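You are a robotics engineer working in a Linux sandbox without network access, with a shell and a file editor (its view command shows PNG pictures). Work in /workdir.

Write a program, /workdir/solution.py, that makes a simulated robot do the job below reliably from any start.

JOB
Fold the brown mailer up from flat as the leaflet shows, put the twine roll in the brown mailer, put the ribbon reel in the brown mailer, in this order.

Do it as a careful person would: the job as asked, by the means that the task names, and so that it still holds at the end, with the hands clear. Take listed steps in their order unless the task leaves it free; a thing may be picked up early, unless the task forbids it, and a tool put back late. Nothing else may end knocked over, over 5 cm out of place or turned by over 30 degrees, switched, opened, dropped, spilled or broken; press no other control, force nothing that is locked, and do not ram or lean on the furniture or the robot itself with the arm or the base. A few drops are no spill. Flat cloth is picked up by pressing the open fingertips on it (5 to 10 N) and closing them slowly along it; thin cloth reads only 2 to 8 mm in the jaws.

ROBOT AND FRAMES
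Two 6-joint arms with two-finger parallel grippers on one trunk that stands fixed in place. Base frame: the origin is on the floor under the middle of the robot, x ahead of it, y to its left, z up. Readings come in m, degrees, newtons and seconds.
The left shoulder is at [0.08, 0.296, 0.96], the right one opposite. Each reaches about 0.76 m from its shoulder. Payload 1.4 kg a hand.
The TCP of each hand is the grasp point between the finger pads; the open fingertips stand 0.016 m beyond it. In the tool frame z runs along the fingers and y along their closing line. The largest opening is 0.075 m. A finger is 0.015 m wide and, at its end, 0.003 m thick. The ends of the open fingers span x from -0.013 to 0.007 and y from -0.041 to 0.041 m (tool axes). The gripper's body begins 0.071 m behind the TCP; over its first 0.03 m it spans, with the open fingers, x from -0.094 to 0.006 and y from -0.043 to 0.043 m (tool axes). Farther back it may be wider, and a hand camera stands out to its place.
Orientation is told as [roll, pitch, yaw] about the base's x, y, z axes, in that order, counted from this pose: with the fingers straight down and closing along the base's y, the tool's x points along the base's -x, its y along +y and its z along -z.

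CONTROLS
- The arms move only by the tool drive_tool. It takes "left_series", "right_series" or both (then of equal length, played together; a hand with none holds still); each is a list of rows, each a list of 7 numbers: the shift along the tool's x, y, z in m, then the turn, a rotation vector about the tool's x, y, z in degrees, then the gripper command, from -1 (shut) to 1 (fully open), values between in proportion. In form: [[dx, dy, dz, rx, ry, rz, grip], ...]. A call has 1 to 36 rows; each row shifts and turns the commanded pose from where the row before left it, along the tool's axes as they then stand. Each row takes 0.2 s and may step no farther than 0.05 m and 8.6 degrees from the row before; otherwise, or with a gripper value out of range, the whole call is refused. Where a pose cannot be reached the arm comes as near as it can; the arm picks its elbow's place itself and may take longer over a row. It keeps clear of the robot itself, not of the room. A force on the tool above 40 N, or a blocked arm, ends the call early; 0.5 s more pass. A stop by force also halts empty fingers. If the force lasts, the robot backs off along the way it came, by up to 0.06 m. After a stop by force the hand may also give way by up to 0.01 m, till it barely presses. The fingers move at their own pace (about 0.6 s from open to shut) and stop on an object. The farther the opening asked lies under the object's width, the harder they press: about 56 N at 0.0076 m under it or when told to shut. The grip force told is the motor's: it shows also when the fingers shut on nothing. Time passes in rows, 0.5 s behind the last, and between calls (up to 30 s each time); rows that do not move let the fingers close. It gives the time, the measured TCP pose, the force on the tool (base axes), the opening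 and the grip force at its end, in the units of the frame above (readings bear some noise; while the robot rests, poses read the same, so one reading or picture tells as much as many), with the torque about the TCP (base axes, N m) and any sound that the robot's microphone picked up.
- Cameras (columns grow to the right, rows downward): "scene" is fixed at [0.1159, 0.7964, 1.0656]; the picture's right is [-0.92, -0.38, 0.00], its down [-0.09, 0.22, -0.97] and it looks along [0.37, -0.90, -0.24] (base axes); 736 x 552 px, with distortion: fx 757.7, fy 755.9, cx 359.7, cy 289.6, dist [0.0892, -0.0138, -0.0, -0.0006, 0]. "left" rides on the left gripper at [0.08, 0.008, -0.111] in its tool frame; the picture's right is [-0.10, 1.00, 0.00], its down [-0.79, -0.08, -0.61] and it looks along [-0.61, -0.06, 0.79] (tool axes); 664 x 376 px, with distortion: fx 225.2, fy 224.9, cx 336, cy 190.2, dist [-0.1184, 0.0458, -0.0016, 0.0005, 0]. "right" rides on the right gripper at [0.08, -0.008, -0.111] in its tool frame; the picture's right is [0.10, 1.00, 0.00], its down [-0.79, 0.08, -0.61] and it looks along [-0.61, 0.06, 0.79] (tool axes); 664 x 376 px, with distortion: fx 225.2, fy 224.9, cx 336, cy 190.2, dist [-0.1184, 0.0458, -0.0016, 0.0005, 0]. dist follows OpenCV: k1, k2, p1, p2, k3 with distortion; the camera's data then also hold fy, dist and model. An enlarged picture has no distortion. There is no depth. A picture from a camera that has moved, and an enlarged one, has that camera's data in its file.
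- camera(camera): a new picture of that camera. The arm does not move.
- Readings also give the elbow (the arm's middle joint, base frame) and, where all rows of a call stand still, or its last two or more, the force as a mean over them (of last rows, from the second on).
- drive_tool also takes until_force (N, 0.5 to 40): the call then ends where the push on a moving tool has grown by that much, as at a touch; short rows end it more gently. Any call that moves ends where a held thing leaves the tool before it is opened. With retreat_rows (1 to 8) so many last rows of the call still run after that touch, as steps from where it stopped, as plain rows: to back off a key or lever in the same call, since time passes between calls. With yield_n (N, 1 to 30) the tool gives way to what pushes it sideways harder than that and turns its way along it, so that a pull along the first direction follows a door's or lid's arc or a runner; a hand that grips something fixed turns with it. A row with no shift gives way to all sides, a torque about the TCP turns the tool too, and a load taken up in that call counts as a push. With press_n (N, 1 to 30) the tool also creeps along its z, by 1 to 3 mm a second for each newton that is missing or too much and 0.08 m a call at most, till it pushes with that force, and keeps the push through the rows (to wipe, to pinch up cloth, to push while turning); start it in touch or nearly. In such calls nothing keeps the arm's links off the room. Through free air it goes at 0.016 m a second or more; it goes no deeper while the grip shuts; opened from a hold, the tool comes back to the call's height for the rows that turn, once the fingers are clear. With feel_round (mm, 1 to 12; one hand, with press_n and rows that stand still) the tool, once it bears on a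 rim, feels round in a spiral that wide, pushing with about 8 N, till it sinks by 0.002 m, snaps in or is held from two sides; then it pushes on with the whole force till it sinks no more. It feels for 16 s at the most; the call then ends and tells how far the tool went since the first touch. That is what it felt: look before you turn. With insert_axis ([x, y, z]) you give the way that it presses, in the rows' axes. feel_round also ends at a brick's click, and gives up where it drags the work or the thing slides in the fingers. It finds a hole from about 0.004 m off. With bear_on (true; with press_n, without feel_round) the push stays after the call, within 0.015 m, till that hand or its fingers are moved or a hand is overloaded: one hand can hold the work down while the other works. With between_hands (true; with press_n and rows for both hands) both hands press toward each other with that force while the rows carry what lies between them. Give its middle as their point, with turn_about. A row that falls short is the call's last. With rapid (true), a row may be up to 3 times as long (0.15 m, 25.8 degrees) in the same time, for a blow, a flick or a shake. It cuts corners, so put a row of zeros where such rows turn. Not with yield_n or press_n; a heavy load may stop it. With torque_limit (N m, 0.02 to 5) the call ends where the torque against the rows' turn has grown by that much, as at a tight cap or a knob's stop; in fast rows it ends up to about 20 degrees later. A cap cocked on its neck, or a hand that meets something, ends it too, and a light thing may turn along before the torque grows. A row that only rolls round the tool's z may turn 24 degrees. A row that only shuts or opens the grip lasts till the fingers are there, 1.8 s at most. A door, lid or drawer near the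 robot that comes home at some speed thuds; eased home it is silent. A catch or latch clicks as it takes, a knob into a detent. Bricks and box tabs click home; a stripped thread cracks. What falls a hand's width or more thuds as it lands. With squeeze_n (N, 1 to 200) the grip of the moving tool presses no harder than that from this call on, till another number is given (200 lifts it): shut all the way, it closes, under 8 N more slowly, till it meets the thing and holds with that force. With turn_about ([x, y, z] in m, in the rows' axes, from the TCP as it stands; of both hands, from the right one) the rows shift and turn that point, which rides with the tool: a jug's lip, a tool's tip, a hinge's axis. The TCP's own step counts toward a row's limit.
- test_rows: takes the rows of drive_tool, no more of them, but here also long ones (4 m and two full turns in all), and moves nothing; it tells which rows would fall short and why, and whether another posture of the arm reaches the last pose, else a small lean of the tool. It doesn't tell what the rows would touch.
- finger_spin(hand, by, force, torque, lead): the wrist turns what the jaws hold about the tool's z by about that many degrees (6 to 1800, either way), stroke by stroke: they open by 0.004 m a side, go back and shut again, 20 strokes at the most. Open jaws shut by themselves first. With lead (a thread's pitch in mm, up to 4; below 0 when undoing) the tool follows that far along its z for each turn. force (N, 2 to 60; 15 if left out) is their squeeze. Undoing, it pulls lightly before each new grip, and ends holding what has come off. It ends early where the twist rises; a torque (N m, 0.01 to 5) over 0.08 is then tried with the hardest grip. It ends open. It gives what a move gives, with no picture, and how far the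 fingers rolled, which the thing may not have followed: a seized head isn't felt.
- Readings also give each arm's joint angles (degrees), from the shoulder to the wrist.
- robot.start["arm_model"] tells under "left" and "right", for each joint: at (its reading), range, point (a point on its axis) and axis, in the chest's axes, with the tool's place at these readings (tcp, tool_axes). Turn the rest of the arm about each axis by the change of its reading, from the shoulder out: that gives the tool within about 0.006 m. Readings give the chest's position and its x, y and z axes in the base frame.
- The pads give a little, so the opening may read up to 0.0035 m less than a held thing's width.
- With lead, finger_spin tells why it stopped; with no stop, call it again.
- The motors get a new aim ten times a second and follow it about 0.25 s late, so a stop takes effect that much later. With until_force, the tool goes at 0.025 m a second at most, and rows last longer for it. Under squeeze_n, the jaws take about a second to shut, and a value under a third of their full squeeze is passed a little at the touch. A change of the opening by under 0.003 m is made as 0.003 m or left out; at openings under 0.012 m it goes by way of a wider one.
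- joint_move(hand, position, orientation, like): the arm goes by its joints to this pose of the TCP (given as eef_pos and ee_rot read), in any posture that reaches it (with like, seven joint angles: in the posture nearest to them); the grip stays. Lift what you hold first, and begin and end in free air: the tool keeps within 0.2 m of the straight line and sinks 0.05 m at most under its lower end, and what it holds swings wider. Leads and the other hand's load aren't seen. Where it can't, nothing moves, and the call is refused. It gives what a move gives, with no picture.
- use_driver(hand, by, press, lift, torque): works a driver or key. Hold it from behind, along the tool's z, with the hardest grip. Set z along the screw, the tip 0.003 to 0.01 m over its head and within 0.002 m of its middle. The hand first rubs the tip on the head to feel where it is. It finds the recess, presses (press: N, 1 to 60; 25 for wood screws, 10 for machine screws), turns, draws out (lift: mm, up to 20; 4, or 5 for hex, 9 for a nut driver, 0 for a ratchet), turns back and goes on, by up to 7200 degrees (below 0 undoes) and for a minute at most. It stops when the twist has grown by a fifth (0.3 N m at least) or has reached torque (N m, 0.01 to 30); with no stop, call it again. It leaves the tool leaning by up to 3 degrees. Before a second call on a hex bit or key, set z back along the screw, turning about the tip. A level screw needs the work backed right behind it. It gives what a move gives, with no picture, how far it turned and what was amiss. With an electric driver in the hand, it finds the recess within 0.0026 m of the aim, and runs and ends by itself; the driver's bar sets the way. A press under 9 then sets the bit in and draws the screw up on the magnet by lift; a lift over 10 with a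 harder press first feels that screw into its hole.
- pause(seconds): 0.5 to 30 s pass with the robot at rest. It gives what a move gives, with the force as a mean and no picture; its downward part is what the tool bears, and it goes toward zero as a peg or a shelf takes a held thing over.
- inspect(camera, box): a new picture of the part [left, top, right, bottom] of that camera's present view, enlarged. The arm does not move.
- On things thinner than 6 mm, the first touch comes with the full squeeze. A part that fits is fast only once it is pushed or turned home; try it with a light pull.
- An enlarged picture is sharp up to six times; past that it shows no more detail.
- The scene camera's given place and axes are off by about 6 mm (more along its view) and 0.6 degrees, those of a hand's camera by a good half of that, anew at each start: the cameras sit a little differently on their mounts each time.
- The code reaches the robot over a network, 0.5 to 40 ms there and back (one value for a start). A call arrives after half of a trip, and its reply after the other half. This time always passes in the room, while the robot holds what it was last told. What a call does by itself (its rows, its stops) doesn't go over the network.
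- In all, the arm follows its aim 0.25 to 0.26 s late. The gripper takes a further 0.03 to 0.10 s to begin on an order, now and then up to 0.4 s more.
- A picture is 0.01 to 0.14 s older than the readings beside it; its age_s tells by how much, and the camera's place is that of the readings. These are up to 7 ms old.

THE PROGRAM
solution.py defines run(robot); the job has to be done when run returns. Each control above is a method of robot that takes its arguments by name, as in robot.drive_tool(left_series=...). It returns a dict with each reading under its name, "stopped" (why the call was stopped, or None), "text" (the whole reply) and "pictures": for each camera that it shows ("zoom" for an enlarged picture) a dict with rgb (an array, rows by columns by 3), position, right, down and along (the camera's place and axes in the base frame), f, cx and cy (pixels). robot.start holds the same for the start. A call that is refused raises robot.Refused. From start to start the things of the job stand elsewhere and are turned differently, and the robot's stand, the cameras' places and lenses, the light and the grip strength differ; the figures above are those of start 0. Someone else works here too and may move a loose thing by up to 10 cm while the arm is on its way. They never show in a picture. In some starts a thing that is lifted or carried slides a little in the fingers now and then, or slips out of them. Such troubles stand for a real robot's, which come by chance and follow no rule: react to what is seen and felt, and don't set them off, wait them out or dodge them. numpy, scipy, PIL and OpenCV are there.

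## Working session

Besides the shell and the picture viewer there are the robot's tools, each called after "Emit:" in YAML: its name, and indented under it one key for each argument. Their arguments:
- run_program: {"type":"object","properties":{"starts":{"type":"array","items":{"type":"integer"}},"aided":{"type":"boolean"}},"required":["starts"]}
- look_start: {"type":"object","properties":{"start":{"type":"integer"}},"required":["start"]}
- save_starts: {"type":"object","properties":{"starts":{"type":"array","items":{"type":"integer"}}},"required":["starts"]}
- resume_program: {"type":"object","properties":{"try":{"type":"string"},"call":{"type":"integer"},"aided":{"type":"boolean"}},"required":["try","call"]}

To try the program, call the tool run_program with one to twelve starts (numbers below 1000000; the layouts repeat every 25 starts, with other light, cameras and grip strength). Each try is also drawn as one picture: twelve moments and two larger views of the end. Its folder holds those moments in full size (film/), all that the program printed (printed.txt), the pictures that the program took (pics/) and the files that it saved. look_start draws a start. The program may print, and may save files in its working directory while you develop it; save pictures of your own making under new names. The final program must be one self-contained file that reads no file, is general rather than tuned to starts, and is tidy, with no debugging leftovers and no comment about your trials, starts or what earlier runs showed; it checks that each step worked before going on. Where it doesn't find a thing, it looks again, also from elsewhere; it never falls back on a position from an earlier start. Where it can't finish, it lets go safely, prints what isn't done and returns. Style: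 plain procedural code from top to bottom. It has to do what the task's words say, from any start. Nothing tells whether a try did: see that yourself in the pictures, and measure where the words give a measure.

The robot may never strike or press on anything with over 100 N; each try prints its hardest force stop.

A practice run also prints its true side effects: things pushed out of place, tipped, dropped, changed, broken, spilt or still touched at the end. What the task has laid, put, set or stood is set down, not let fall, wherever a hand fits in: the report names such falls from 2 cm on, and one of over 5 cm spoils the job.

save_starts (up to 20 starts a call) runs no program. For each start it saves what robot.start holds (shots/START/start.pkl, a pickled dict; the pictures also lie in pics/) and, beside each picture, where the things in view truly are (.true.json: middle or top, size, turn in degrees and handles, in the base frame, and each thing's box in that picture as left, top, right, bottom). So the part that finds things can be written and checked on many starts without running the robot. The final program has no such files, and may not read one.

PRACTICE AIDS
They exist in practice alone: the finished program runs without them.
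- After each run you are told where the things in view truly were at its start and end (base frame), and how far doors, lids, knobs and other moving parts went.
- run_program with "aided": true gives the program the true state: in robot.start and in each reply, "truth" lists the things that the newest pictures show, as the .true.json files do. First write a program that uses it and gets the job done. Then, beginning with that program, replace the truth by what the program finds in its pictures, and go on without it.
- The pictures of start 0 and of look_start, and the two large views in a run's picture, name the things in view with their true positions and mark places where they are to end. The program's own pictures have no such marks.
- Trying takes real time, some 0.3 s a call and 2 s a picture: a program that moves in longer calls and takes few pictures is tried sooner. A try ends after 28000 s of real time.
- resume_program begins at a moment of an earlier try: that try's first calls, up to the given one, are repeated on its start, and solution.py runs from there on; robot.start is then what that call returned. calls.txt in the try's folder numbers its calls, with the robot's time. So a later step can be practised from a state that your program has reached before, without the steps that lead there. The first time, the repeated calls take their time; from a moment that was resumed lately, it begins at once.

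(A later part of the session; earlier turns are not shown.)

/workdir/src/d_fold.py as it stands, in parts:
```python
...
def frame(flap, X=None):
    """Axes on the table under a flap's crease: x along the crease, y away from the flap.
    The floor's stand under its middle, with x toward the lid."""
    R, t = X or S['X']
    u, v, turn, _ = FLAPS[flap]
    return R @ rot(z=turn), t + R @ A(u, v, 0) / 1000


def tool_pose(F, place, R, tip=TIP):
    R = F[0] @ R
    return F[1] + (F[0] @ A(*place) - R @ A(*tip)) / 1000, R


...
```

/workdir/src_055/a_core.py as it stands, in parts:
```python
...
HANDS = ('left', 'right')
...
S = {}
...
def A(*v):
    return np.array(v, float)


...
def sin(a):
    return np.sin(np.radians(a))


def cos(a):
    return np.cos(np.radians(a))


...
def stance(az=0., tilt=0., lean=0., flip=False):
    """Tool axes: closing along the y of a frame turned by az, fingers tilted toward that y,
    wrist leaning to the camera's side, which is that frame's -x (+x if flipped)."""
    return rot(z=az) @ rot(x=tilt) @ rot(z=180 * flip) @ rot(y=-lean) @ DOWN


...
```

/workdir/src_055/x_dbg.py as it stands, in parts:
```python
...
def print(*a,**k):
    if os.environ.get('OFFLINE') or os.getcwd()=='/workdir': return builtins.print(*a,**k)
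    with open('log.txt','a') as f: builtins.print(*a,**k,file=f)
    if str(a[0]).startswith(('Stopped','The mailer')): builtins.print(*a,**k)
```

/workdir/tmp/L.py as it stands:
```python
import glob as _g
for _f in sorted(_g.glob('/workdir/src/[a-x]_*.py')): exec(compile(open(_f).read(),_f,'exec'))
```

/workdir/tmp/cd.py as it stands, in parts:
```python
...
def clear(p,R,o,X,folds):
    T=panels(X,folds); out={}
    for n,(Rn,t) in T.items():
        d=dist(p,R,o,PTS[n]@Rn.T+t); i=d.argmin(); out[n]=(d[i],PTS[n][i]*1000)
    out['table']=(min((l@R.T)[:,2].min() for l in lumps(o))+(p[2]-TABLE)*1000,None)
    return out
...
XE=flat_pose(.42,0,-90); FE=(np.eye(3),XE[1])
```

```bash
cd /workdir && cat > tmp/t63.py <<'E'
exec(open('tmp/cd.py').read())
S['X']=XE; h='right'; F=frame(h+' outer'); flip=False
base={'front':84,'back':91,'lid':3,'tuck':22,**{f'{k} {e} ear':90 for k in HANDS for e in ('front','back')},'left inner':15,'right inner':15}
def show(tag,p,R,o,folds):
    c=clear(p,R,o,XE,{**base,**folds}); print(tag,{k:round(v[0]) for k,v in c.items() if v[0]<12 and k not in ('right outer','right top','right inner','base','table')})
for lean,along in ((26,0),(34,-8),(38,-10)):
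  for tilt in (-8,-18,-28,-36):
    outer=2; crease=A(along,-53.1*cos(outer),1.5+53.1*sin(outer)); place=crease-2*A(0,-sin(tilt),cos(tilt))-1.5*A(0,cos(tilt),sin(tilt))
    show(f'roll {lean} {along} {tilt}',*tool_pose(F,place,stance(0,tilt,lean,flip),(1,-1.5,16)),3,{})
  for tilt,outer in ((-8,42),(-8,30)):
    crease=A(along,-53.1*cos(outer),1.5+53.1*sin(outer))
    show(f'lift {lean} {along} {tilt} {outer}',*tool_pose(F,crease,stance(0,tilt,lean,flip),(1,-1.5,16)),3,{})
for lean,along in ((28,-8),(33,-6),(36,-4)):
  for z,o in ((36,35),(21,26),(6,9),(16,32),(60,32),(90,32)):
    show(f'grip {lean} {along} {z}',*tool_pose(F,(along,3.5,z),stance(0,0,lean,flip),(1,0,16)),o,{})
  show(f'seat',*tool_pose(F,(along,19,53),stance(0,55,lean,flip),(1,0,16)),0,{})
E
python3 tmp/t63.py
```

```text
roll 26 0 -8 {'lid': 2, 'right wing': -8}
roll 26 0 -18 {'lid': -2, 'right front ear': 6, 'right wing': -8}
roll 26 0 -28 {'front': 7, 'back': 9, 'lid': -4, 'right front ear': 1, 'right back ear': 8, 'right wing': -8}
roll 26 0 -36 {'front': 2, 'back': 2, 'lid': -7, 'right front ear': -8, 'right back ear': -2, 'right wing': -8}
lift 26 0 -8 42 {'lid': -4, 'tuck': -3, 'right wing': -10}
lift 26 0 -8 30 {'lid': -3, 'tuck': 1, 'right wing': -10}
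roll 34 -8 -8 {'front': 8, 'right front ear': 11, 'right wing': 1}
roll 34 -8 -18 {'front': 1, 'lid': 8, 'right front ear': 5, 'right wing': 1}
roll 34 -8 -28 {'front': -7, 'lid': 2, 'right front ear': 0, 'right back ear': 12, 'right wing': 2}
roll 34 -8 -36 {'front': -13, 'lid': 2, 'right front ear': -8, 'right back ear': 4, 'right wing': 2}
lift 34 -8 -8 42 {'lid': 10, 'right wing': 1}
lift 34 -8 -8 30 {'right wing': 1}
roll 38 -10 -8 {'front': 9, 'right wing': 4}
roll 38 -10 -18 {'front': 2, 'lid': 6, 'right front ear': 6, 'right wing': 4}
roll 38 -10 -28 {'front': -6, 'lid': 4, 'right front ear': 0, 'right wing': 4}
roll 38 -10 -36 {'front': -12, 'lid': 4, 'right front ear': -8, 'right back ear': 7, 'right wing': 4}
lift 38 -10 -8 42 {'lid': 10, 'tuck': 12, 'right wing': 8}
lift 38 -10 -8 30 {'right wing': 5}
grip 28 -8 36 {'lid': -1, 'tuck': 5, 'right wing': -1}
grip 28 -8 21 {'lid': -1, 'tuck': 12, 'right front ear': 11, 'right back ear': 11, 'right wing': 0}
grip 28 -8 6 {'lid': -1, 'right front ear': 3, 'right back ear': 3, 'right wing': -1}
grip 28 -8 16 {'lid': -1, 'right wing': 0}
grip 28 -8 60 {'lid': -3, 'tuck': -6, 'right wing': 6}
grip 28 -8 90 {'tuck': -11}
seat {'right front ear': 6, 'right wing': 9}
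grip 33 -6 36 {'lid': 0, 'tuck': 10, 'right wing': 1}
grip 33 -6 21 {'lid': 1, 'right front ear': 11, 'right back ear': 11, 'right wing': 0}
grip 33 -6 6 {'front': 11, 'lid': 0, 'right front ear': 3, 'right back ear': 3, 'right wing': 1}
grip 33 -6 16 {'lid': 1, 'right wing': 1}
grip 33 -6 60 {'lid': 3, 'tuck': 0, 'right wing': 9}
grip 33 -6 90 {'tuck': -10}
seat {'right front ear': 6}
grip 36 -4 36 {'lid': 2, 'tuck': 9, 'right wing': 4}
grip 36 -4 21 {'lid': 1, 'right front ear': 11, 'right back ear': 11, 'right wing': 2}
grip 36 -4 6 {'front': 9, 'lid': 1, 'right front ear': 3, 'right back ear': 3, 'right wing': 1}
grip 36 -4 16 {'lid': 2, 'right wing': 1}
grip 36 -4 60 {'lid': 7, 'tuck': 1}
grip 36 -4 90 {'tuck': -9}
seat {'right front ear': 6}
```

```bash
cd /workdir && ls && wc -l src/*.py && cat src/a_core.py
```

```text
dev
mk.sh
pics
runs
shots
solution.py
src
src_052
src_054
src_055
start0
tmp
  242 src/a_core.py
  313 src/b_vis.py
  103 src/c_cal.py
  174 src/c_find.py
  395 src/d_fold.py
  237 src/d_side.py
  219 src/e_job.py
   99 src/x_dbg.py
 1782 total
import cv2
import numpy as np
from scipy.optimize import least_squares
from scipy.spatial.transform import Rotation

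TABLE = 0.74
HANDS = ('left', 'right')
SIDE = {'left': -1, 'right': 1}
OTHER = {'left': 'right', 'right': 'left'}
DOWN = np.diag([-1., 1., -1.])
JOINTS = [0, 1, 3, 4, 5, 6]
STIFFNESS = np.array([80., 80., 80., 10., 10., 10.])
S = {}


class Stuck(Exception):
    """A step did not work, however often it was tried."""


# ---------------------------------------------------------------- geometry

def A(*v):
    return np.array(v, float)


def rot(x=0., y=0., z=0.):
    return cv2.Rodrigues(np.radians(A(x, y, z)))[0]


def rotvec(R):
    return np.degrees(Rotation.from_matrix(R).as_rotvec())


def wrap(a):
    return (a + 180) % 360 - 180


def sin(a):
    return np.sin(np.radians(a))


def cos(a):
    return np.cos(np.radians(a))


def unit(v):
    return v / (np.linalg.norm(v, axis=-1, keepdims=True) + 1e-12)


def flat_pose(x, y, yaw):
    return rot(z=yaw), A(x, y, TABLE)


def yaw_of(X):
    return np.degrees(np.arctan2(X[0][1, 0], X[0][0, 0]))


def stance(az=0., tilt=0., lean=0., flip=False):
    """Tool axes: closing along the y of a frame turned by az, fingers tilted toward that y,
    wrist leaning to the camera's side, which is that frame's -x (+x if flipped)."""
    return rot(z=az) @ rot(x=tilt) @ rot(z=180 * flip) @ rot(y=-lean) @ DOWN


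# ---------------------------------------------------------------- arms

def setup(robot):
    start = robot.start
    S.clear()
    S.update(robot=robot, last=start, arm={}, cmd={}, grip={}, offset={}, mount={}, cast={}, unsure=set(HANDS),
             folds={}, at={}, pins={}, clicks=0)
    C, c = np.array(start['chest axes']).T, np.array(start['chest position'])
    for h in HANDS:
        m = start['arm_model'][h]
        S['arm'][h] = dict(at=np.array(m['at'])[JOINTS], range=np.array(m['range'])[JOINTS],
                           point=np.array(m['point'])[JOINTS] @ C.T + c,
                           axis=unit(np.array(m['axis'])[JOINTS] @ C.T), p=C @ m['tcp'] + c,
                           R=Rotation.from_matrix(C @ np.array(m['tool_axes']).T).as_matrix())
        S['cmd'][h] = reading(h)
        S['grip'][h] = min(width(h), 75.)
        S['offset'][h], S['mount'][h] = np.zeros(6), np.zeros(6)
    S['mount']['scene'] = np.zeros(6)


def reading(h):
    turn = Rotation.from_euler('xyz', S['last'][h + '_ee_rot'], degrees=True).as_matrix()
    return np.array(S['last'][h + '_eef_pos']), turn @ DOWN


def joints(h):
    return np.array(S['last'][h + '_joint angles'])[JOINTS]


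def width(h):
    return S['last'][h + '_width'] * 1000


def forward(h, q):
    """TCP place and axes, and each joint's point and axis."""
    m = S['arm'][h]
    R, t, points, axes = np.eye(3), np.zeros(3), [], []
    for a, p, d in zip(m['axis'], m['point'], np.radians(q - m['at'])):
        points.append(R @ p + t)
        axes.append(R @ a)
        Q = cv2.Rodrigues(a * d)[0]
        t, R = t + R @ (p - Q @ p), R @ Q
    return R @ m['p'] + t, R @ m['R'], np.array(points), np.array(axes)


def inverse(h, p, R):
    """Joint angles for a pose, and the degrees left to the nearest limit."""
    m, s = S['arm'][h], SIDE[h]
    d = p - m['point'][0]
    q = A(s * np.degrees(np.arctan2(d[1], d[0])), 40, 90, 50, 90, 0)
    D = forward(h, q)[1].T @ R
    q[5] = s * np.degrees(np.arctan2(D[1, 0] - D[0, 1], D[0, 0] + D[1, 1]))
    for _ in range(40):
        P, Q, points, axes = forward(h, q)
        e = np.r_[p - P, 0.2 * cv2.Rodrigues(R @ Q.T)[0].ravel()]
        if np.linalg.norm(e) < 1e-4:
            break
        J = np.vstack([np.cross(axes, P - points).T, 0.2 * axes.T])
        step = np.degrees(J.T @ np.linalg.solve(J @ J.T + 1e-4 * np.eye(6), e))
        q += step * min(1, 25 / np.abs(step).max())
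    q = wrap(q)
    off_trunk = min((p + R @ A(0.1, 0, -0.12))[0] - 0.14, points[4, 0] - 0.16)
    spare = min(np.minimum(q - m['range'][:, 0], m['range'][:, 1] - q).min(), q[2] - 30, 500 * off_trunk)
    return q, spare if np.linalg.norm(e) < 1e-3 else -99


def shifted(h, q, pose, dq):
    """The pose, reached at joint angles q, after they have changed by dq."""
    (p0, R0), (p1, R1) = forward(h, q)[:2], forward(h, q + dq)[:2]
    return pose[0] + p1 - p0, R1 @ R0.T @ pose[1]


def true_pose(h):
    return shifted(h, joints(h), reading(h), S['offset'][h])


def command(h, p, R, push=None, at=None):
    """What to order so that the TCP truly stands at (p, R) while pushing with a force at a point."""
    q = inverse(h, p, R)[0]
    dq = -S['offset'][h]
    if push is not None:
        points, axes = forward(h, q)[2:]
        dq = dq + np.degrees(np.cross(axes, at - points) @ push / STIFFNESS)
    return shifted(h, q, (p, R), dq)


def rows_for(h, way, step, turn):
    (p, R), rows = S['cmd'][h], []
    for q, Q, opening in way:
        spin = rotvec(R.T @ Q)
        n = int(max(1, np.ceil(np.linalg.norm(q - p) / step - 1e-6), np.ceil(np.linalg.norm(spin) / turn)))
        for grip in np.linspace(S['grip'][h], S['grip'][h] if opening is None else opening, n + 1)[1:]:
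            rows.append([float(x) for x in (*(R.T @ (q - p) / n), *(spin / n), grip / 37.5 - 1)])
            R = R @ rot(*(spin / n))
        p, R, S['grip'][h] = q, Q, grip
    S['cmd'][h] = p, R
    return rows


def drive(ways, step=0.03, turn=8, still=0, **options):
    """Run the hands through their waypoints (place, axes, opening in mm). False if cut short."""
    series = {h: rows_for(h, way, step, turn) for h, way in ways.items()}
    n = max(len(rows) for rows in series.values()) + still
    for h, rows in series.items():
        rows += [[0, 0, 0, 0, 0, 0, float(S['grip'][h] / 37.5 - 1)]] * (n - len(rows))
    for i in range(0, n, 36):
        reply = S['robot'].drive_tool(**{h + '_series': rows[i:i + 36] for h, rows in series.items()}, **options)
        S['last'] = reply
        S['clicks'] += any('heard' in line and 'click' in line for line in reply['text'].split('\n'))
        if reply['stopped'] or 'short by' in reply['text']:
            print('CUT', str(reply['stopped'])[:70], [l[55:170] for l in reply['text'].split('\n') if 'short' in l])  # DEV
            if S.get('loud'): print(reply['text'])  # DEV
            for h in HANDS if reply['stopped'] else series:
                S['cmd'][h] = reading(h)
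                S['unsure'].add(h)
            if reply['stopped'] and set(S['pins']) - set(series):
                drive({h: way[:1] for h, way in S['pins'].items()}, step=0.012)
            return False
    return True


def go(h, *way, **options):
    return drive({h: way}, **options)


def set_grip(h, opening, **options):
    return go(h, (*S['cmd'][h], opening), **options)


def jump(h, p, R):
    """A move by the joints, which also makes the commanded pose known again."""
    angles = Rotation.from_matrix(R @ DOWN).as_euler('xyz', degrees=True)
    try:
        S['last'] = S['robot'].joint_move(hand=h, position=[float(x) for x in p],
                                          orientation=[float(x) for x in angles])
    except S['robot'].Refused as e:
        print('REFUSED', e)  # DEV
        return False
    S['cmd'][h] = np.array(p), R
    S['unsure'].discard(h)
    return True


def swing(h, p, R, opening=None):
    """Waypoints through free air on which the joints turn evenly."""
    p0, R0 = S['cmd'][h]
    q0, q1 = inverse(h, p0, R0)[0], inverse(h, p, R)[0]
    n = int(max(np.abs(q1 - q0).max() / 6, np.linalg.norm(p - p0) / 0.035)) + 1
    way = [(p0 + (p - p0) * k / n, forward(h, q0 + (q1 - q0) * k / n)[1], opening) for k in range(1, n)]
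    return way + [(p, R, opening)]


def home(h):
    return A(0.33, -0.33 * SIDE[h], 0.97), DOWN


def approach(h, waypoint, height=0.88):
    """Through free air to a waypoint, keeping the TCP above a height until right over it."""
    p, R, opening = waypoint
    p0, R0 = S['cmd'][h]
    over = A(*p[:2], max(height, p[2]))
    if np.linalg.norm((p - p0)[:2]) > 0.03 or np.linalg.norm(rotvec(R0.T @ R)) > 20 or h in S['unsure']:
        if p0[2] < height - 0.002:
            go(h, (A(*p0[:2], height), R0, None), step=0.045)
        go(h, *swing(h, over, R, opening), step=0.04)
        if h in S['unsure']:
            jump(h, over, R)
    return go(h, waypoint, step=0.04)


def retire(h):
    p, R = S['cmd'][h]
    if np.linalg.norm(p - home(h)[0]) < 0.001 and h not in S['unsure']:
        return
    if p[2] < 0.85:
        go(h, (A(p[0], p[1], 0.86), R, None), step=0.045)
    go(h, *swing(h, *home(h), 0), step=0.045)
    if h in S['unsure']:
        jump(h, *home(h))
```

```bash
cd /workdir && cat src/d_fold.py
```

```text
# ---------------------------------------------------------------- hands on the mailer

FLAPS = {'front': (0, -51.5, 0, 52.5), 'back': (0, 51.5, 180, 53), 'tuck': (0, 204.5, 180, 45.2),
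         'right inner': (148.2, 0, 90, 51), 'left inner': (-148.2, 0, -90, 51),
         'right outer': (88.2, 0, 90, 53), 'left outer': (-88.2, 0, -90, 53), 'floor': (0, 0, 90, 0)}
TIP = (-4, 0, 16)


def frame(flap, X=None):
    """Axes on the table under a flap's crease: x along the crease, y away from the flap.
    The floor's stand under its middle, with x toward the lid."""
    R, t = X or S['X']
    u, v, turn, _ = FLAPS[flap]
    return R @ rot(z=turn), t + R @ A(u, v, 0) / 1000


def tool_pose(F, place, R, tip=TIP):
    R = F[0] @ R
    return F[1] + (F[0] @ A(*place) - R @ A(*tip)) / 1000, R


def aim(h, F, place, R, tip=TIP, opening=None, push=None):
    """The waypoint that brings a point of the hand to a place in the frame F (both in mm)."""
    p, R = tool_pose(F, place, R, tip)
    if not S.get('quiet') and inverse(h, p, R)[1] < 0: print('  !! reach', h, np.round(inverse(h, p, R)[0]), np.round(p, 2))  # DEV
    force = None if push is None else F[0] @ A(*push)
    return (*command(h, p, R, force, p + R @ A(*tip) / 1000), opening)


def tip_place(h, F, tip=TIP):
    p, R = true_pose(h)
    return F[0].T @ ((p - F[1]) * 1000 + R @ A(*tip))


def toe(lean):
    """The lowest point along the fingertip's width."""
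    return np.interp(lean, (-6, 6), (-10, 1))


def margin(h, F, poses):
    return min(inverse(h, *tool_pose(F, place, R))[1] for place, R in poses)


def natural(h, F, places, tilt):
    """The tool's axes with this tilt in which these places are easiest to reach."""
    options = [(stance(0, tilt, lean, flip), lean) for lean in (0, 10, 20) for flip in (False, True)]
    return max(options, key=lambda o: min(margin(h, F, [(place, o[0]) for place in places]), 10) - o[1] / 10)[0]


def hover(h, flap, place, R, *guesses, height=0.86):
    """Look at the mailer from above a flap, and follow it if it has moved."""
    for _ in range(3):
        approach(h, aim(h, frame(flap), place, R, opening=75), height)
        if observe(h, *guesses) < 0.012:
            break


def pin(h, *way):
    """Bear down at the first waypoint until unpin, which leaves by the others."""
    S['pins'][h] = way
    go(h, way[0], step=0.012, still=1)


def unpin(h):
    way = S['pins'].pop(h)
    go(h, *way[1:-1], step=0.012, still=1)
    go(h, way[-1], step=0.02)
    rep('unpin')  # DEV
    retire(h)


def hold(h, F, place, R, press=20):
    """Pin the mailer's floor with the closed fingertips."""
    x, y = place
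    off = aim(h, F, A(x, y, 3) - R[:, 2] * 75 / -R[2, 2], R, opening=0)
    approach(h, off)
    go(h, aim(h, F, (x, y, 12), R), step=0.02, still=1)
    go(h, aim(h, F, (x, y, 3), R, push=(0, 0, -3)), step=0.004)
    pin(h, aim(h, F, (x, y, 3), R, push=(0, 0, -press)), aim(h, F, (x, y, 3), R), aim(h, F, (x, y, 10), R), off)
    rep('hold', h, F)  # DEV


# ---------------------------------------------------------------- starting a crease, moving the mailer

def crack_point(h, flap, grasp, z, tilt, opening, press=0.):
    """The waypoint that sets the inner finger on the card behind a crease, the outer one being at the flap's edge."""
    along, lean, flip = grasp
    return aim(h, frame(flap), (along, 70.5 - FLAPS[flap][3], z), stance(0, tilt, lean, flip),
               (toe(lean), (1 - 2 * flip) * (opening / 2 + 1.5), 16), push=(0, 0, -press))


def crack(h, flap, grasp):
    """One finger pins the card behind a crease while the other squeezes the flap's edge up."""
    def point(*args):
        return crack_point(h, flap, grasp, *args)

    go(h, point(45, 3.5, 75), point(12, 3.5, 75), still=1)
    go(h, point(3, 3.5, 75, 3), step=0.004)
    go(h, point(3, 3.5, 75, 20), step=0.012, still=1)
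    rep('  press', h, frame(flap), (toe(grasp[1]), (1 - 2 * grasp[2]) * 39, 16))  # DEV
    set_grip(h, 0, squeeze_n=15, still=1)
    w = width(h)
    if w > 40:
        go(h, *[point(3, -t, w - 0.1 * t, 20) for t in np.linspace(-3.5, 29, 8)[1:]], step=0.05)
        rep(f'  top {w:.1f} {width(h):.1f}', h, frame(flap), (toe(grasp[1]), (1 - 2 * grasp[2]) * w / 2, 16))  # DEV
        go(h, point(3, -29, w - 3, 6)[:2] + (75,), still=1)
    go(h, point(40, -10, 75)[:2] + (75,), point(80, 0, 75))
    rep(f'cracked {w:.1f}')  # DEV


def grasps(*places):
    """Ways to stand over a flap: the place along its crease, the lean and which way round."""
    return [(along, lean, flip) for along in places for lean in (0, 12, 25) for flip in (0, 1)]


FRONT_GRASPS = grasps(-30, 30, -60, 60)


def choose_crack(h, flap, options):
    """The grasp with which the flap is easiest to crack."""
    def ease(grasp):
        poses = (100, 0, 75), (3, 3.5, 75, 20), (3, -29, 55, 20)
        spare = min(inverse(h, *crack_point(h, flap, grasp, *pose)[:2])[1] for pose in poses)
        return min(spare, 12) + spare / 20 - grasp[1] / 5 - abs(grasp[0]) / 60

    S['quiet'] = 1  # DEV
    print('ajar', flap, max(options, key=ease), round(max(map(ease, options))))  # DEV
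    best = max(options, key=ease)
    S['quiet'] = 0  # DEV
    return best


def set_ajar(h, flap, grasp, wanted):
    """Crack a flap's crease until the flap stays up by this angle."""
    for attempt in range(6):
        hover(h, flap, (grasp[0], -20, 85), stance(0, 0, *grasp[1:]))
        angle = adopt(flap)
        if angle > wanted - 2 * max(attempt - 2, 0):
            return
        if attempt < 5:
            crack(h, flap, grasp)
            S['folds'][flap] = max(angle, 0) + 9
    raise Stuck(f'the {flap} flap does not come up')


def on_table(place):
    return np.eye(3), A(*place[:2], TABLE)


def route(X, goal, steps=8):
    """Poses from one place to another, drawn back where the blank would brush the leaflet."""
    gap, turn, way = distance_to(S['leaflet']), wrap(yaw_of(goal) - yaw_of(X)), []
    for share in np.linspace(0, 1, steps + 1)[1:]:
        x, y, _ = X[1] + share * (goal[1] - X[1])
        for back in np.arange(0, 0.05, 0.004):
            pose = flat_pose(x - back, y, yaw_of(X) + share * turn)
            if gap[cell(np.vstack(footprint(pose, S['folds'])))].min() > 0.015:
                break
        way.append(pose)
    return way


def at_station(goal):
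    return np.linalg.norm(S['X'][1] - goal[1]) < 0.025 and abs(wrap(yaw_of(S['X']) - yaw_of(goal))) < 6


def under(X, spot):
    return on_table(X[1] + X[0] @ spot)


def plan_slide(way):
    """How many steps of the way both hands can slide the blank, and each one's spot on it and its axes for that."""
    plans = []
    for line in range(-40, 41, 10):
        poses = [X for X in [S['X']] + way if abs(line + wrap(yaw_of(X) - yaw_of(S['X']))) < 42]
        choice = {}
        for h in HANDS:
            spot, options = A(0, 0.015, 0) - SIDE[h] * 0.095 * S['X'][0].T @ A(-sin(line), cos(line), 0), []
            for tilt, lean in ((0, 0), (5, 12), (10, 25), (20, 35), (28, 42)):
                R, count = stance(0, SIDE[h] * tilt, lean), 0
                while count < len(poses) and margin(h, under(poses[count], spot), [((0, 0, z), R) for z in (85, -40)]) > 6:
                    count += 1
                options.append((count - lean / 30, count, (spot, R)))
            choice[h] = max(options, key=lambda option: option[0])
        merits, counts, _ = zip(*choice.values())
        plans.append((min(merits) + sum(merits) / 100 - abs(line) / 100, min(counts) - 1, {h: choice[h][2] for h in HANDS}))
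    return max(plans, key=lambda plan: plan[0])[1:]


def slide(goal, press=12):
    """Press the fingertips of both hands on the flat blank and slide it toward a pose."""
    steps, spots = plan_slide(route(S['X'], goal))
    print('slide', steps, [(np.round(spot[:2] * 1000), np.round(R[:, 2], 2)) for spot, R in spots.values()])  # DEV
    if steps < 1:
        raise Stuck('the mailer is out of reach')

    def tips(X):
        return {h: under(X, spots[h][0])[1] for h in HANDS}

    def bear(stops, z, force=0., opening=0, **options):
        """Through stops, each with both tips' places and the places that they are drawn toward."""
        return drive({h: [aim(h, on_table(at[h]), (0, 0, z), spots[h][1], opening=opening,
                              push=force * (0.45 * unit(toward[h] - at[h]) - A(0, 0, 1))) for at, toward in stops]
                      for h in HANDS}, **options)

    for h in HANDS:
        approach(h, aim(h, under(S['X'], spots[h][0]), (0, 0, 85), spots[h][1], opening=75), 0.825)
    if observe('left' if S['X'][1][1] > 0 else 'right') > 0.02:
        return [retire(h) for h in HANDS]
    way = [tips(X) for X in [S['X']] + route(S['X'], goal, 24)]
    ahead = way[1:] + [{h: 2 * way[-1][h] - way[-2][h] for h in HANDS}]
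    stops = list(zip(way, ahead))[:3 * steps + 1]
    bear([(way[0], way[0])], 12, step=0.02, still=1)
    bear([(way[0], way[0])], 3, 3, step=0.005)
    bear([(way[0], way[0])], 3, press, step=0.012, still=1)
    rep('  pressed', 'left', on_table(way[0]['left'])); rep('  ', 'right', on_table(way[0]['right']))  # DEV
    bear(stops[:1], 3, press, step=0.012)
    bear(stops[1:], 3, press, step=0.05, still=3)
    rep('  slid', 'left', on_table(stops[-1][0]['left'])); rep('  ', 'right', on_table(stops[-1][0]['right']))  # DEV
    now = {h: A(*tip_place(h, on_table((0, 0)))[:2] / 1000, TABLE) for h in HANDS}
    across, before = now['left'] - now['right'], way[0]['left'] - way[0]['right']
    R = rot(z=np.degrees(np.arctan2(across[1], across[0]) - np.arctan2(before[1], before[0]))) @ S['X'][0]
    S['X'] = R, (now['left'] + now['right']) / 2 - R @ A(0, 0.015, 0)
    bear([(now, now)], 3, press, step=0.012)
    bear([(now, now)], 10, step=0.012)
    bear([(now, now)], 85, opening=75)
    rep('  lifted')  # DEV
    observe('left' if S['X'][1][1] > 0 else 'right')


def slide_to(goal):
    for _ in range(8):
        if at_station(goal):
            return
        slide(goal)
    raise Stuck('the mailer could not be slid to where both hands reach it')


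def pinch(h, along, lean, flip):
    """Close the fingers on the front wall as it stands, which brings it upright. Gives the tips' height on it."""
    F, length, angle = frame('front'), FLAPS['front'][3], S['folds']['front']
    depth = min(26, length * sin(angle) - 1.5)
    z, edge = 1.5 + length * sin(angle) - depth, -length * cos(angle)
    face = edge + depth * cos(angle) / sin(angle)
    R, tip, gap = stance(0, 0, lean, flip), (toe(lean), 0, 16), min(abs(face - edge) + 30, 75)

    def point(y, z, opening, **more):
        return aim(h, F, (along, y, z), R, tip, opening, **more)

    middle, height = (edge + face) / 2, length + 1.5 - depth
    go(h, point(middle, 80, gap), point(middle, z + 10, gap), still=1)
    go(h, point(middle, z, gap, push=(0, 0, -2 * (z < 5))), step=0.005, still=1)
    rep('  around', h, F, tip)  # DEV
    for opening in np.arange(gap - 10, 11.9, -5):
        a = max(min(angle, 180 - angle), np.degrees(np.arctan2(depth + 3, opening)))
        y = middle if a <= angle or angle > 90 else opening / 2 - length * cos(a)
        step = point(y, 1.5 + length * sin(a) - depth, opening, push=(0, 0, -2 * (angle < 60)))
        go(h, step, step=0.008, squeeze_n=30)
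    go(h, *[step[:2] + (0,)] * 2, point(0, height, 0, push=(0, 0, -1.5)), step=0.008, still=1)
    set_grip(h, 0, squeeze_n=200, still=1)
    rep(f'pinched {width(h):.1f}', h, F, tip)  # DEV
    return height


def drag(h, grasp, way):
    """Pinch the front wall and draw the mailer through these poses."""
    along, lean, flip = grasp
    R, tip, before = stance(0, 0, lean, flip), (toe(lean), 0, 16), S['folds']['front']
    height = pinch(h, *grasp)
    if 1 < width(h) < 5:
        go(h, *[aim(h, frame('front', X), (along, 0, height), R, tip, push=(0, 0, -1.5)) for X in way],
           step=0.012, turn=4, still=2)
        S['X'] = min(way, key=lambda X: np.linalg.norm(tip_place(h, frame('front', X), tip)[:2] - (along, 0))
                     + np.linalg.norm(rotvec((X[0] @ R).T @ true_pose(h)[1])))
        S['folds']['front'] = max(before, 45)
        rep(f'dragged {width(h):.1f}', h, frame('front'))  # DEV
    F, rest = frame('front'), S['folds']['front']
    y = -(height + 52) / 2 * cos(rest)
    go(h, aim(h, F, (along, y, max(12, height * sin(rest))), R, tip, 50), step=0.012, still=1)
    go(h, aim(h, F, (along, y, 85), R, tip))
    rep('let go')  # DEV
    hover(h, 'front', (along, -20, 85), R)
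    adopt('front')


def choose_grasp(hands, way):
    """The hand and its grasp on the front wall that take the mailer farthest along the way, and how far that is."""
    options = []
    for h in hands:
        for grasp in FRONT_GRASPS:
            along, lean, flip = grasp
            R, spare = stance(0, 0, lean, flip), []
            for X in [S['X']] + way:
                spare.append(margin(h, frame('front', X), [((along, -25, 110), R), ((along, -25, 0), R)]))
                if spare[-1] < 4:
                    spare.pop()
                    break
            if spare:
                options.append((4 * len(spare) + min(*spare, 15) - lean / 5 - abs(along) / 15, h, grasp, len(spare) - 1))
    if not options:
        raise Stuck('the front wall is out of reach')
    return max(options)[1:]


def move_mailer(hands, goal):
    """Draw the mailer to a pose by its front wall, in as many grasps as it takes."""
    for _ in range(6):
        h, grasp, steps = choose_grasp(hands, route(S['X'], goal))
        print('grasp', h, grasp, steps)  # DEV
        retire(OTHER[h])
        planned = S['X']
        hover(h, 'front', (grasp[0], -20, 85), stance(0, 0, *grasp[1:]))
        if np.linalg.norm(S['X'][1] - planned[1]) < 0.02:
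            drag(h, grasp, route(S['X'], goal)[:max(steps, 1)])
        if at_station(goal) and S['folds']['front'] > 30:
            return retire(h)
    raise Stuck('the mailer could not be moved to where both hands reach it')


# ---------------------------------------------------------------- the front and back walls

def wall_point(h, F, along, R, angle, force=1., radius=40):
    """The waypoint of a fingertip that pushes a wall up from outside."""
    normal = A(0, sin(angle), cos(angle))
    place = A(along, -radius * cos(angle), 1.5 + radius * sin(angle)) - 3 * normal
    return aim(h, F, place, R, push=normal * force * (0.033 * angle + 0.8) * 40 / radius)


def overfold(h, flap, along, R, start):
    """Bend a wall well past upright, hold it there and let it come back slowly."""
    F = frame(flap)
    go(h, *[wall_point(h, F, along, R, a) for a in (*np.arange(start, 135, 15), 140)],
       wall_point(h, F, along, R, 142, 1.5), step=0.008)
    rep('  over', h, F)  # DEV
    wait(25)
    go(h, *[wall_point(h, F, along, R, a, max(0, (a - 90) / 60)) for a in range(135, 60, -10)], step=0.008)
    go(h, aim(h, F, (along, -70, 60), R))
    rep('raised', h, F)  # DEV


def slip_under(h, F, flap, along, edge, R):
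    """Run the closed fingertips along the table, in under the raised edge of a flap."""
    z = np.clip(0.4 * FLAPS[flap][3] * sin(S['folds'][flap]), 4, 8)
    approach(h, aim(h, F, (along, edge - 27, 40), R, opening=0))
    go(h, aim(h, F, (along, edge - 17, z + 8), R), still=1)
    go(h, aim(h, F, (along, edge - 14, z), R), step=0.004)
    go(h, aim(h, F, (along, edge + 10, z + 1), R), step=0.01)
    rep('  under', h, F)  # DEV


def raise_front(h):
    for _ in range(3):
        along = -26 * np.sign(frame('front')[0][0, 0])
        set_ajar(h, 'front', choose_crack(h, 'front', grasps(along, 2 * along)), 15)
        F, angle = frame('front'), S['folds']['front']
        retire(h)
        hold(OTHER[h], F, (along, 65), natural(OTHER[h], F, [(along, 65, 3), (along, 110, 120)], -35))
        R = natural(h, F, [(along, -80, 50), (along, 30, 25)], 48)
        slip_under(h, F, 'front', along, -52.5, R)
        overfold(h, 'front', along, R, max(angle, 25))
        unpin(OTHER[h])
        S['folds']['front'] = 80
        hover(h, 'front', (along, -90, 85), natural(h, F, [(along, -90, 120)], 0), {'front': angle})
        if adopt('front') > 66:
            return retire(h)
    raise Stuck('the front wall does not stay up')


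def raise_back(h):
    """Slide a fingertip under the tuck flap, swing the lid up with the back wall, and bend that past upright."""
    for _ in range(3):
        before = dict(S['folds'])
        if before.get('back', 0) < 25:
            set_ajar(h, 'tuck', choose_crack(h, 'tuck', grasps(0, -20, 20)), 16)
        F = frame('back')
        hold(OTHER[h], F, (0, 54), natural(OTHER[h], F, [(0, 54, 3), (0, 100, 120)], -32))
        R = natural(h, F, [(0, -225, 40), (0, -200, 150), (0, 25, 140), (0, 35, 30)], 55)
        slip_under(h, F, 'tuck', 0, -198, R)
        go(h, aim(h, F, (0, -172, 22), R), step=0.01)
        for angle, radius in ((23, 158), (45, 142), (65, 140), (85, 140), (100, 135), (96, 95), (96, 50)):
            go(h, wall_point(h, F, 0, R, angle, 1, radius), step=0.015)
            rep(f'  swing {angle} {radius}', h, F)  # DEV
        overfold(h, 'back', 0, R, 100)
        go(h, aim(h, F, (0, -200, 90), R))
        retire(h)
        unpin(OTHER[h])
        S['folds'].update(back=76, lid=-8)
        hover(OTHER[h], 'front', (0, -60, 100), natural(OTHER[h], frame('front'), [(0, -60, 120)], 0),
              {'back': 50}, {'back': before.get('back', 0), 'lid': 0})
        if adopt('back', 'lid', 'tuck') > 60:
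            return
        retire(OTHER[h])
    raise Stuck('the back wall does not stay up')
```

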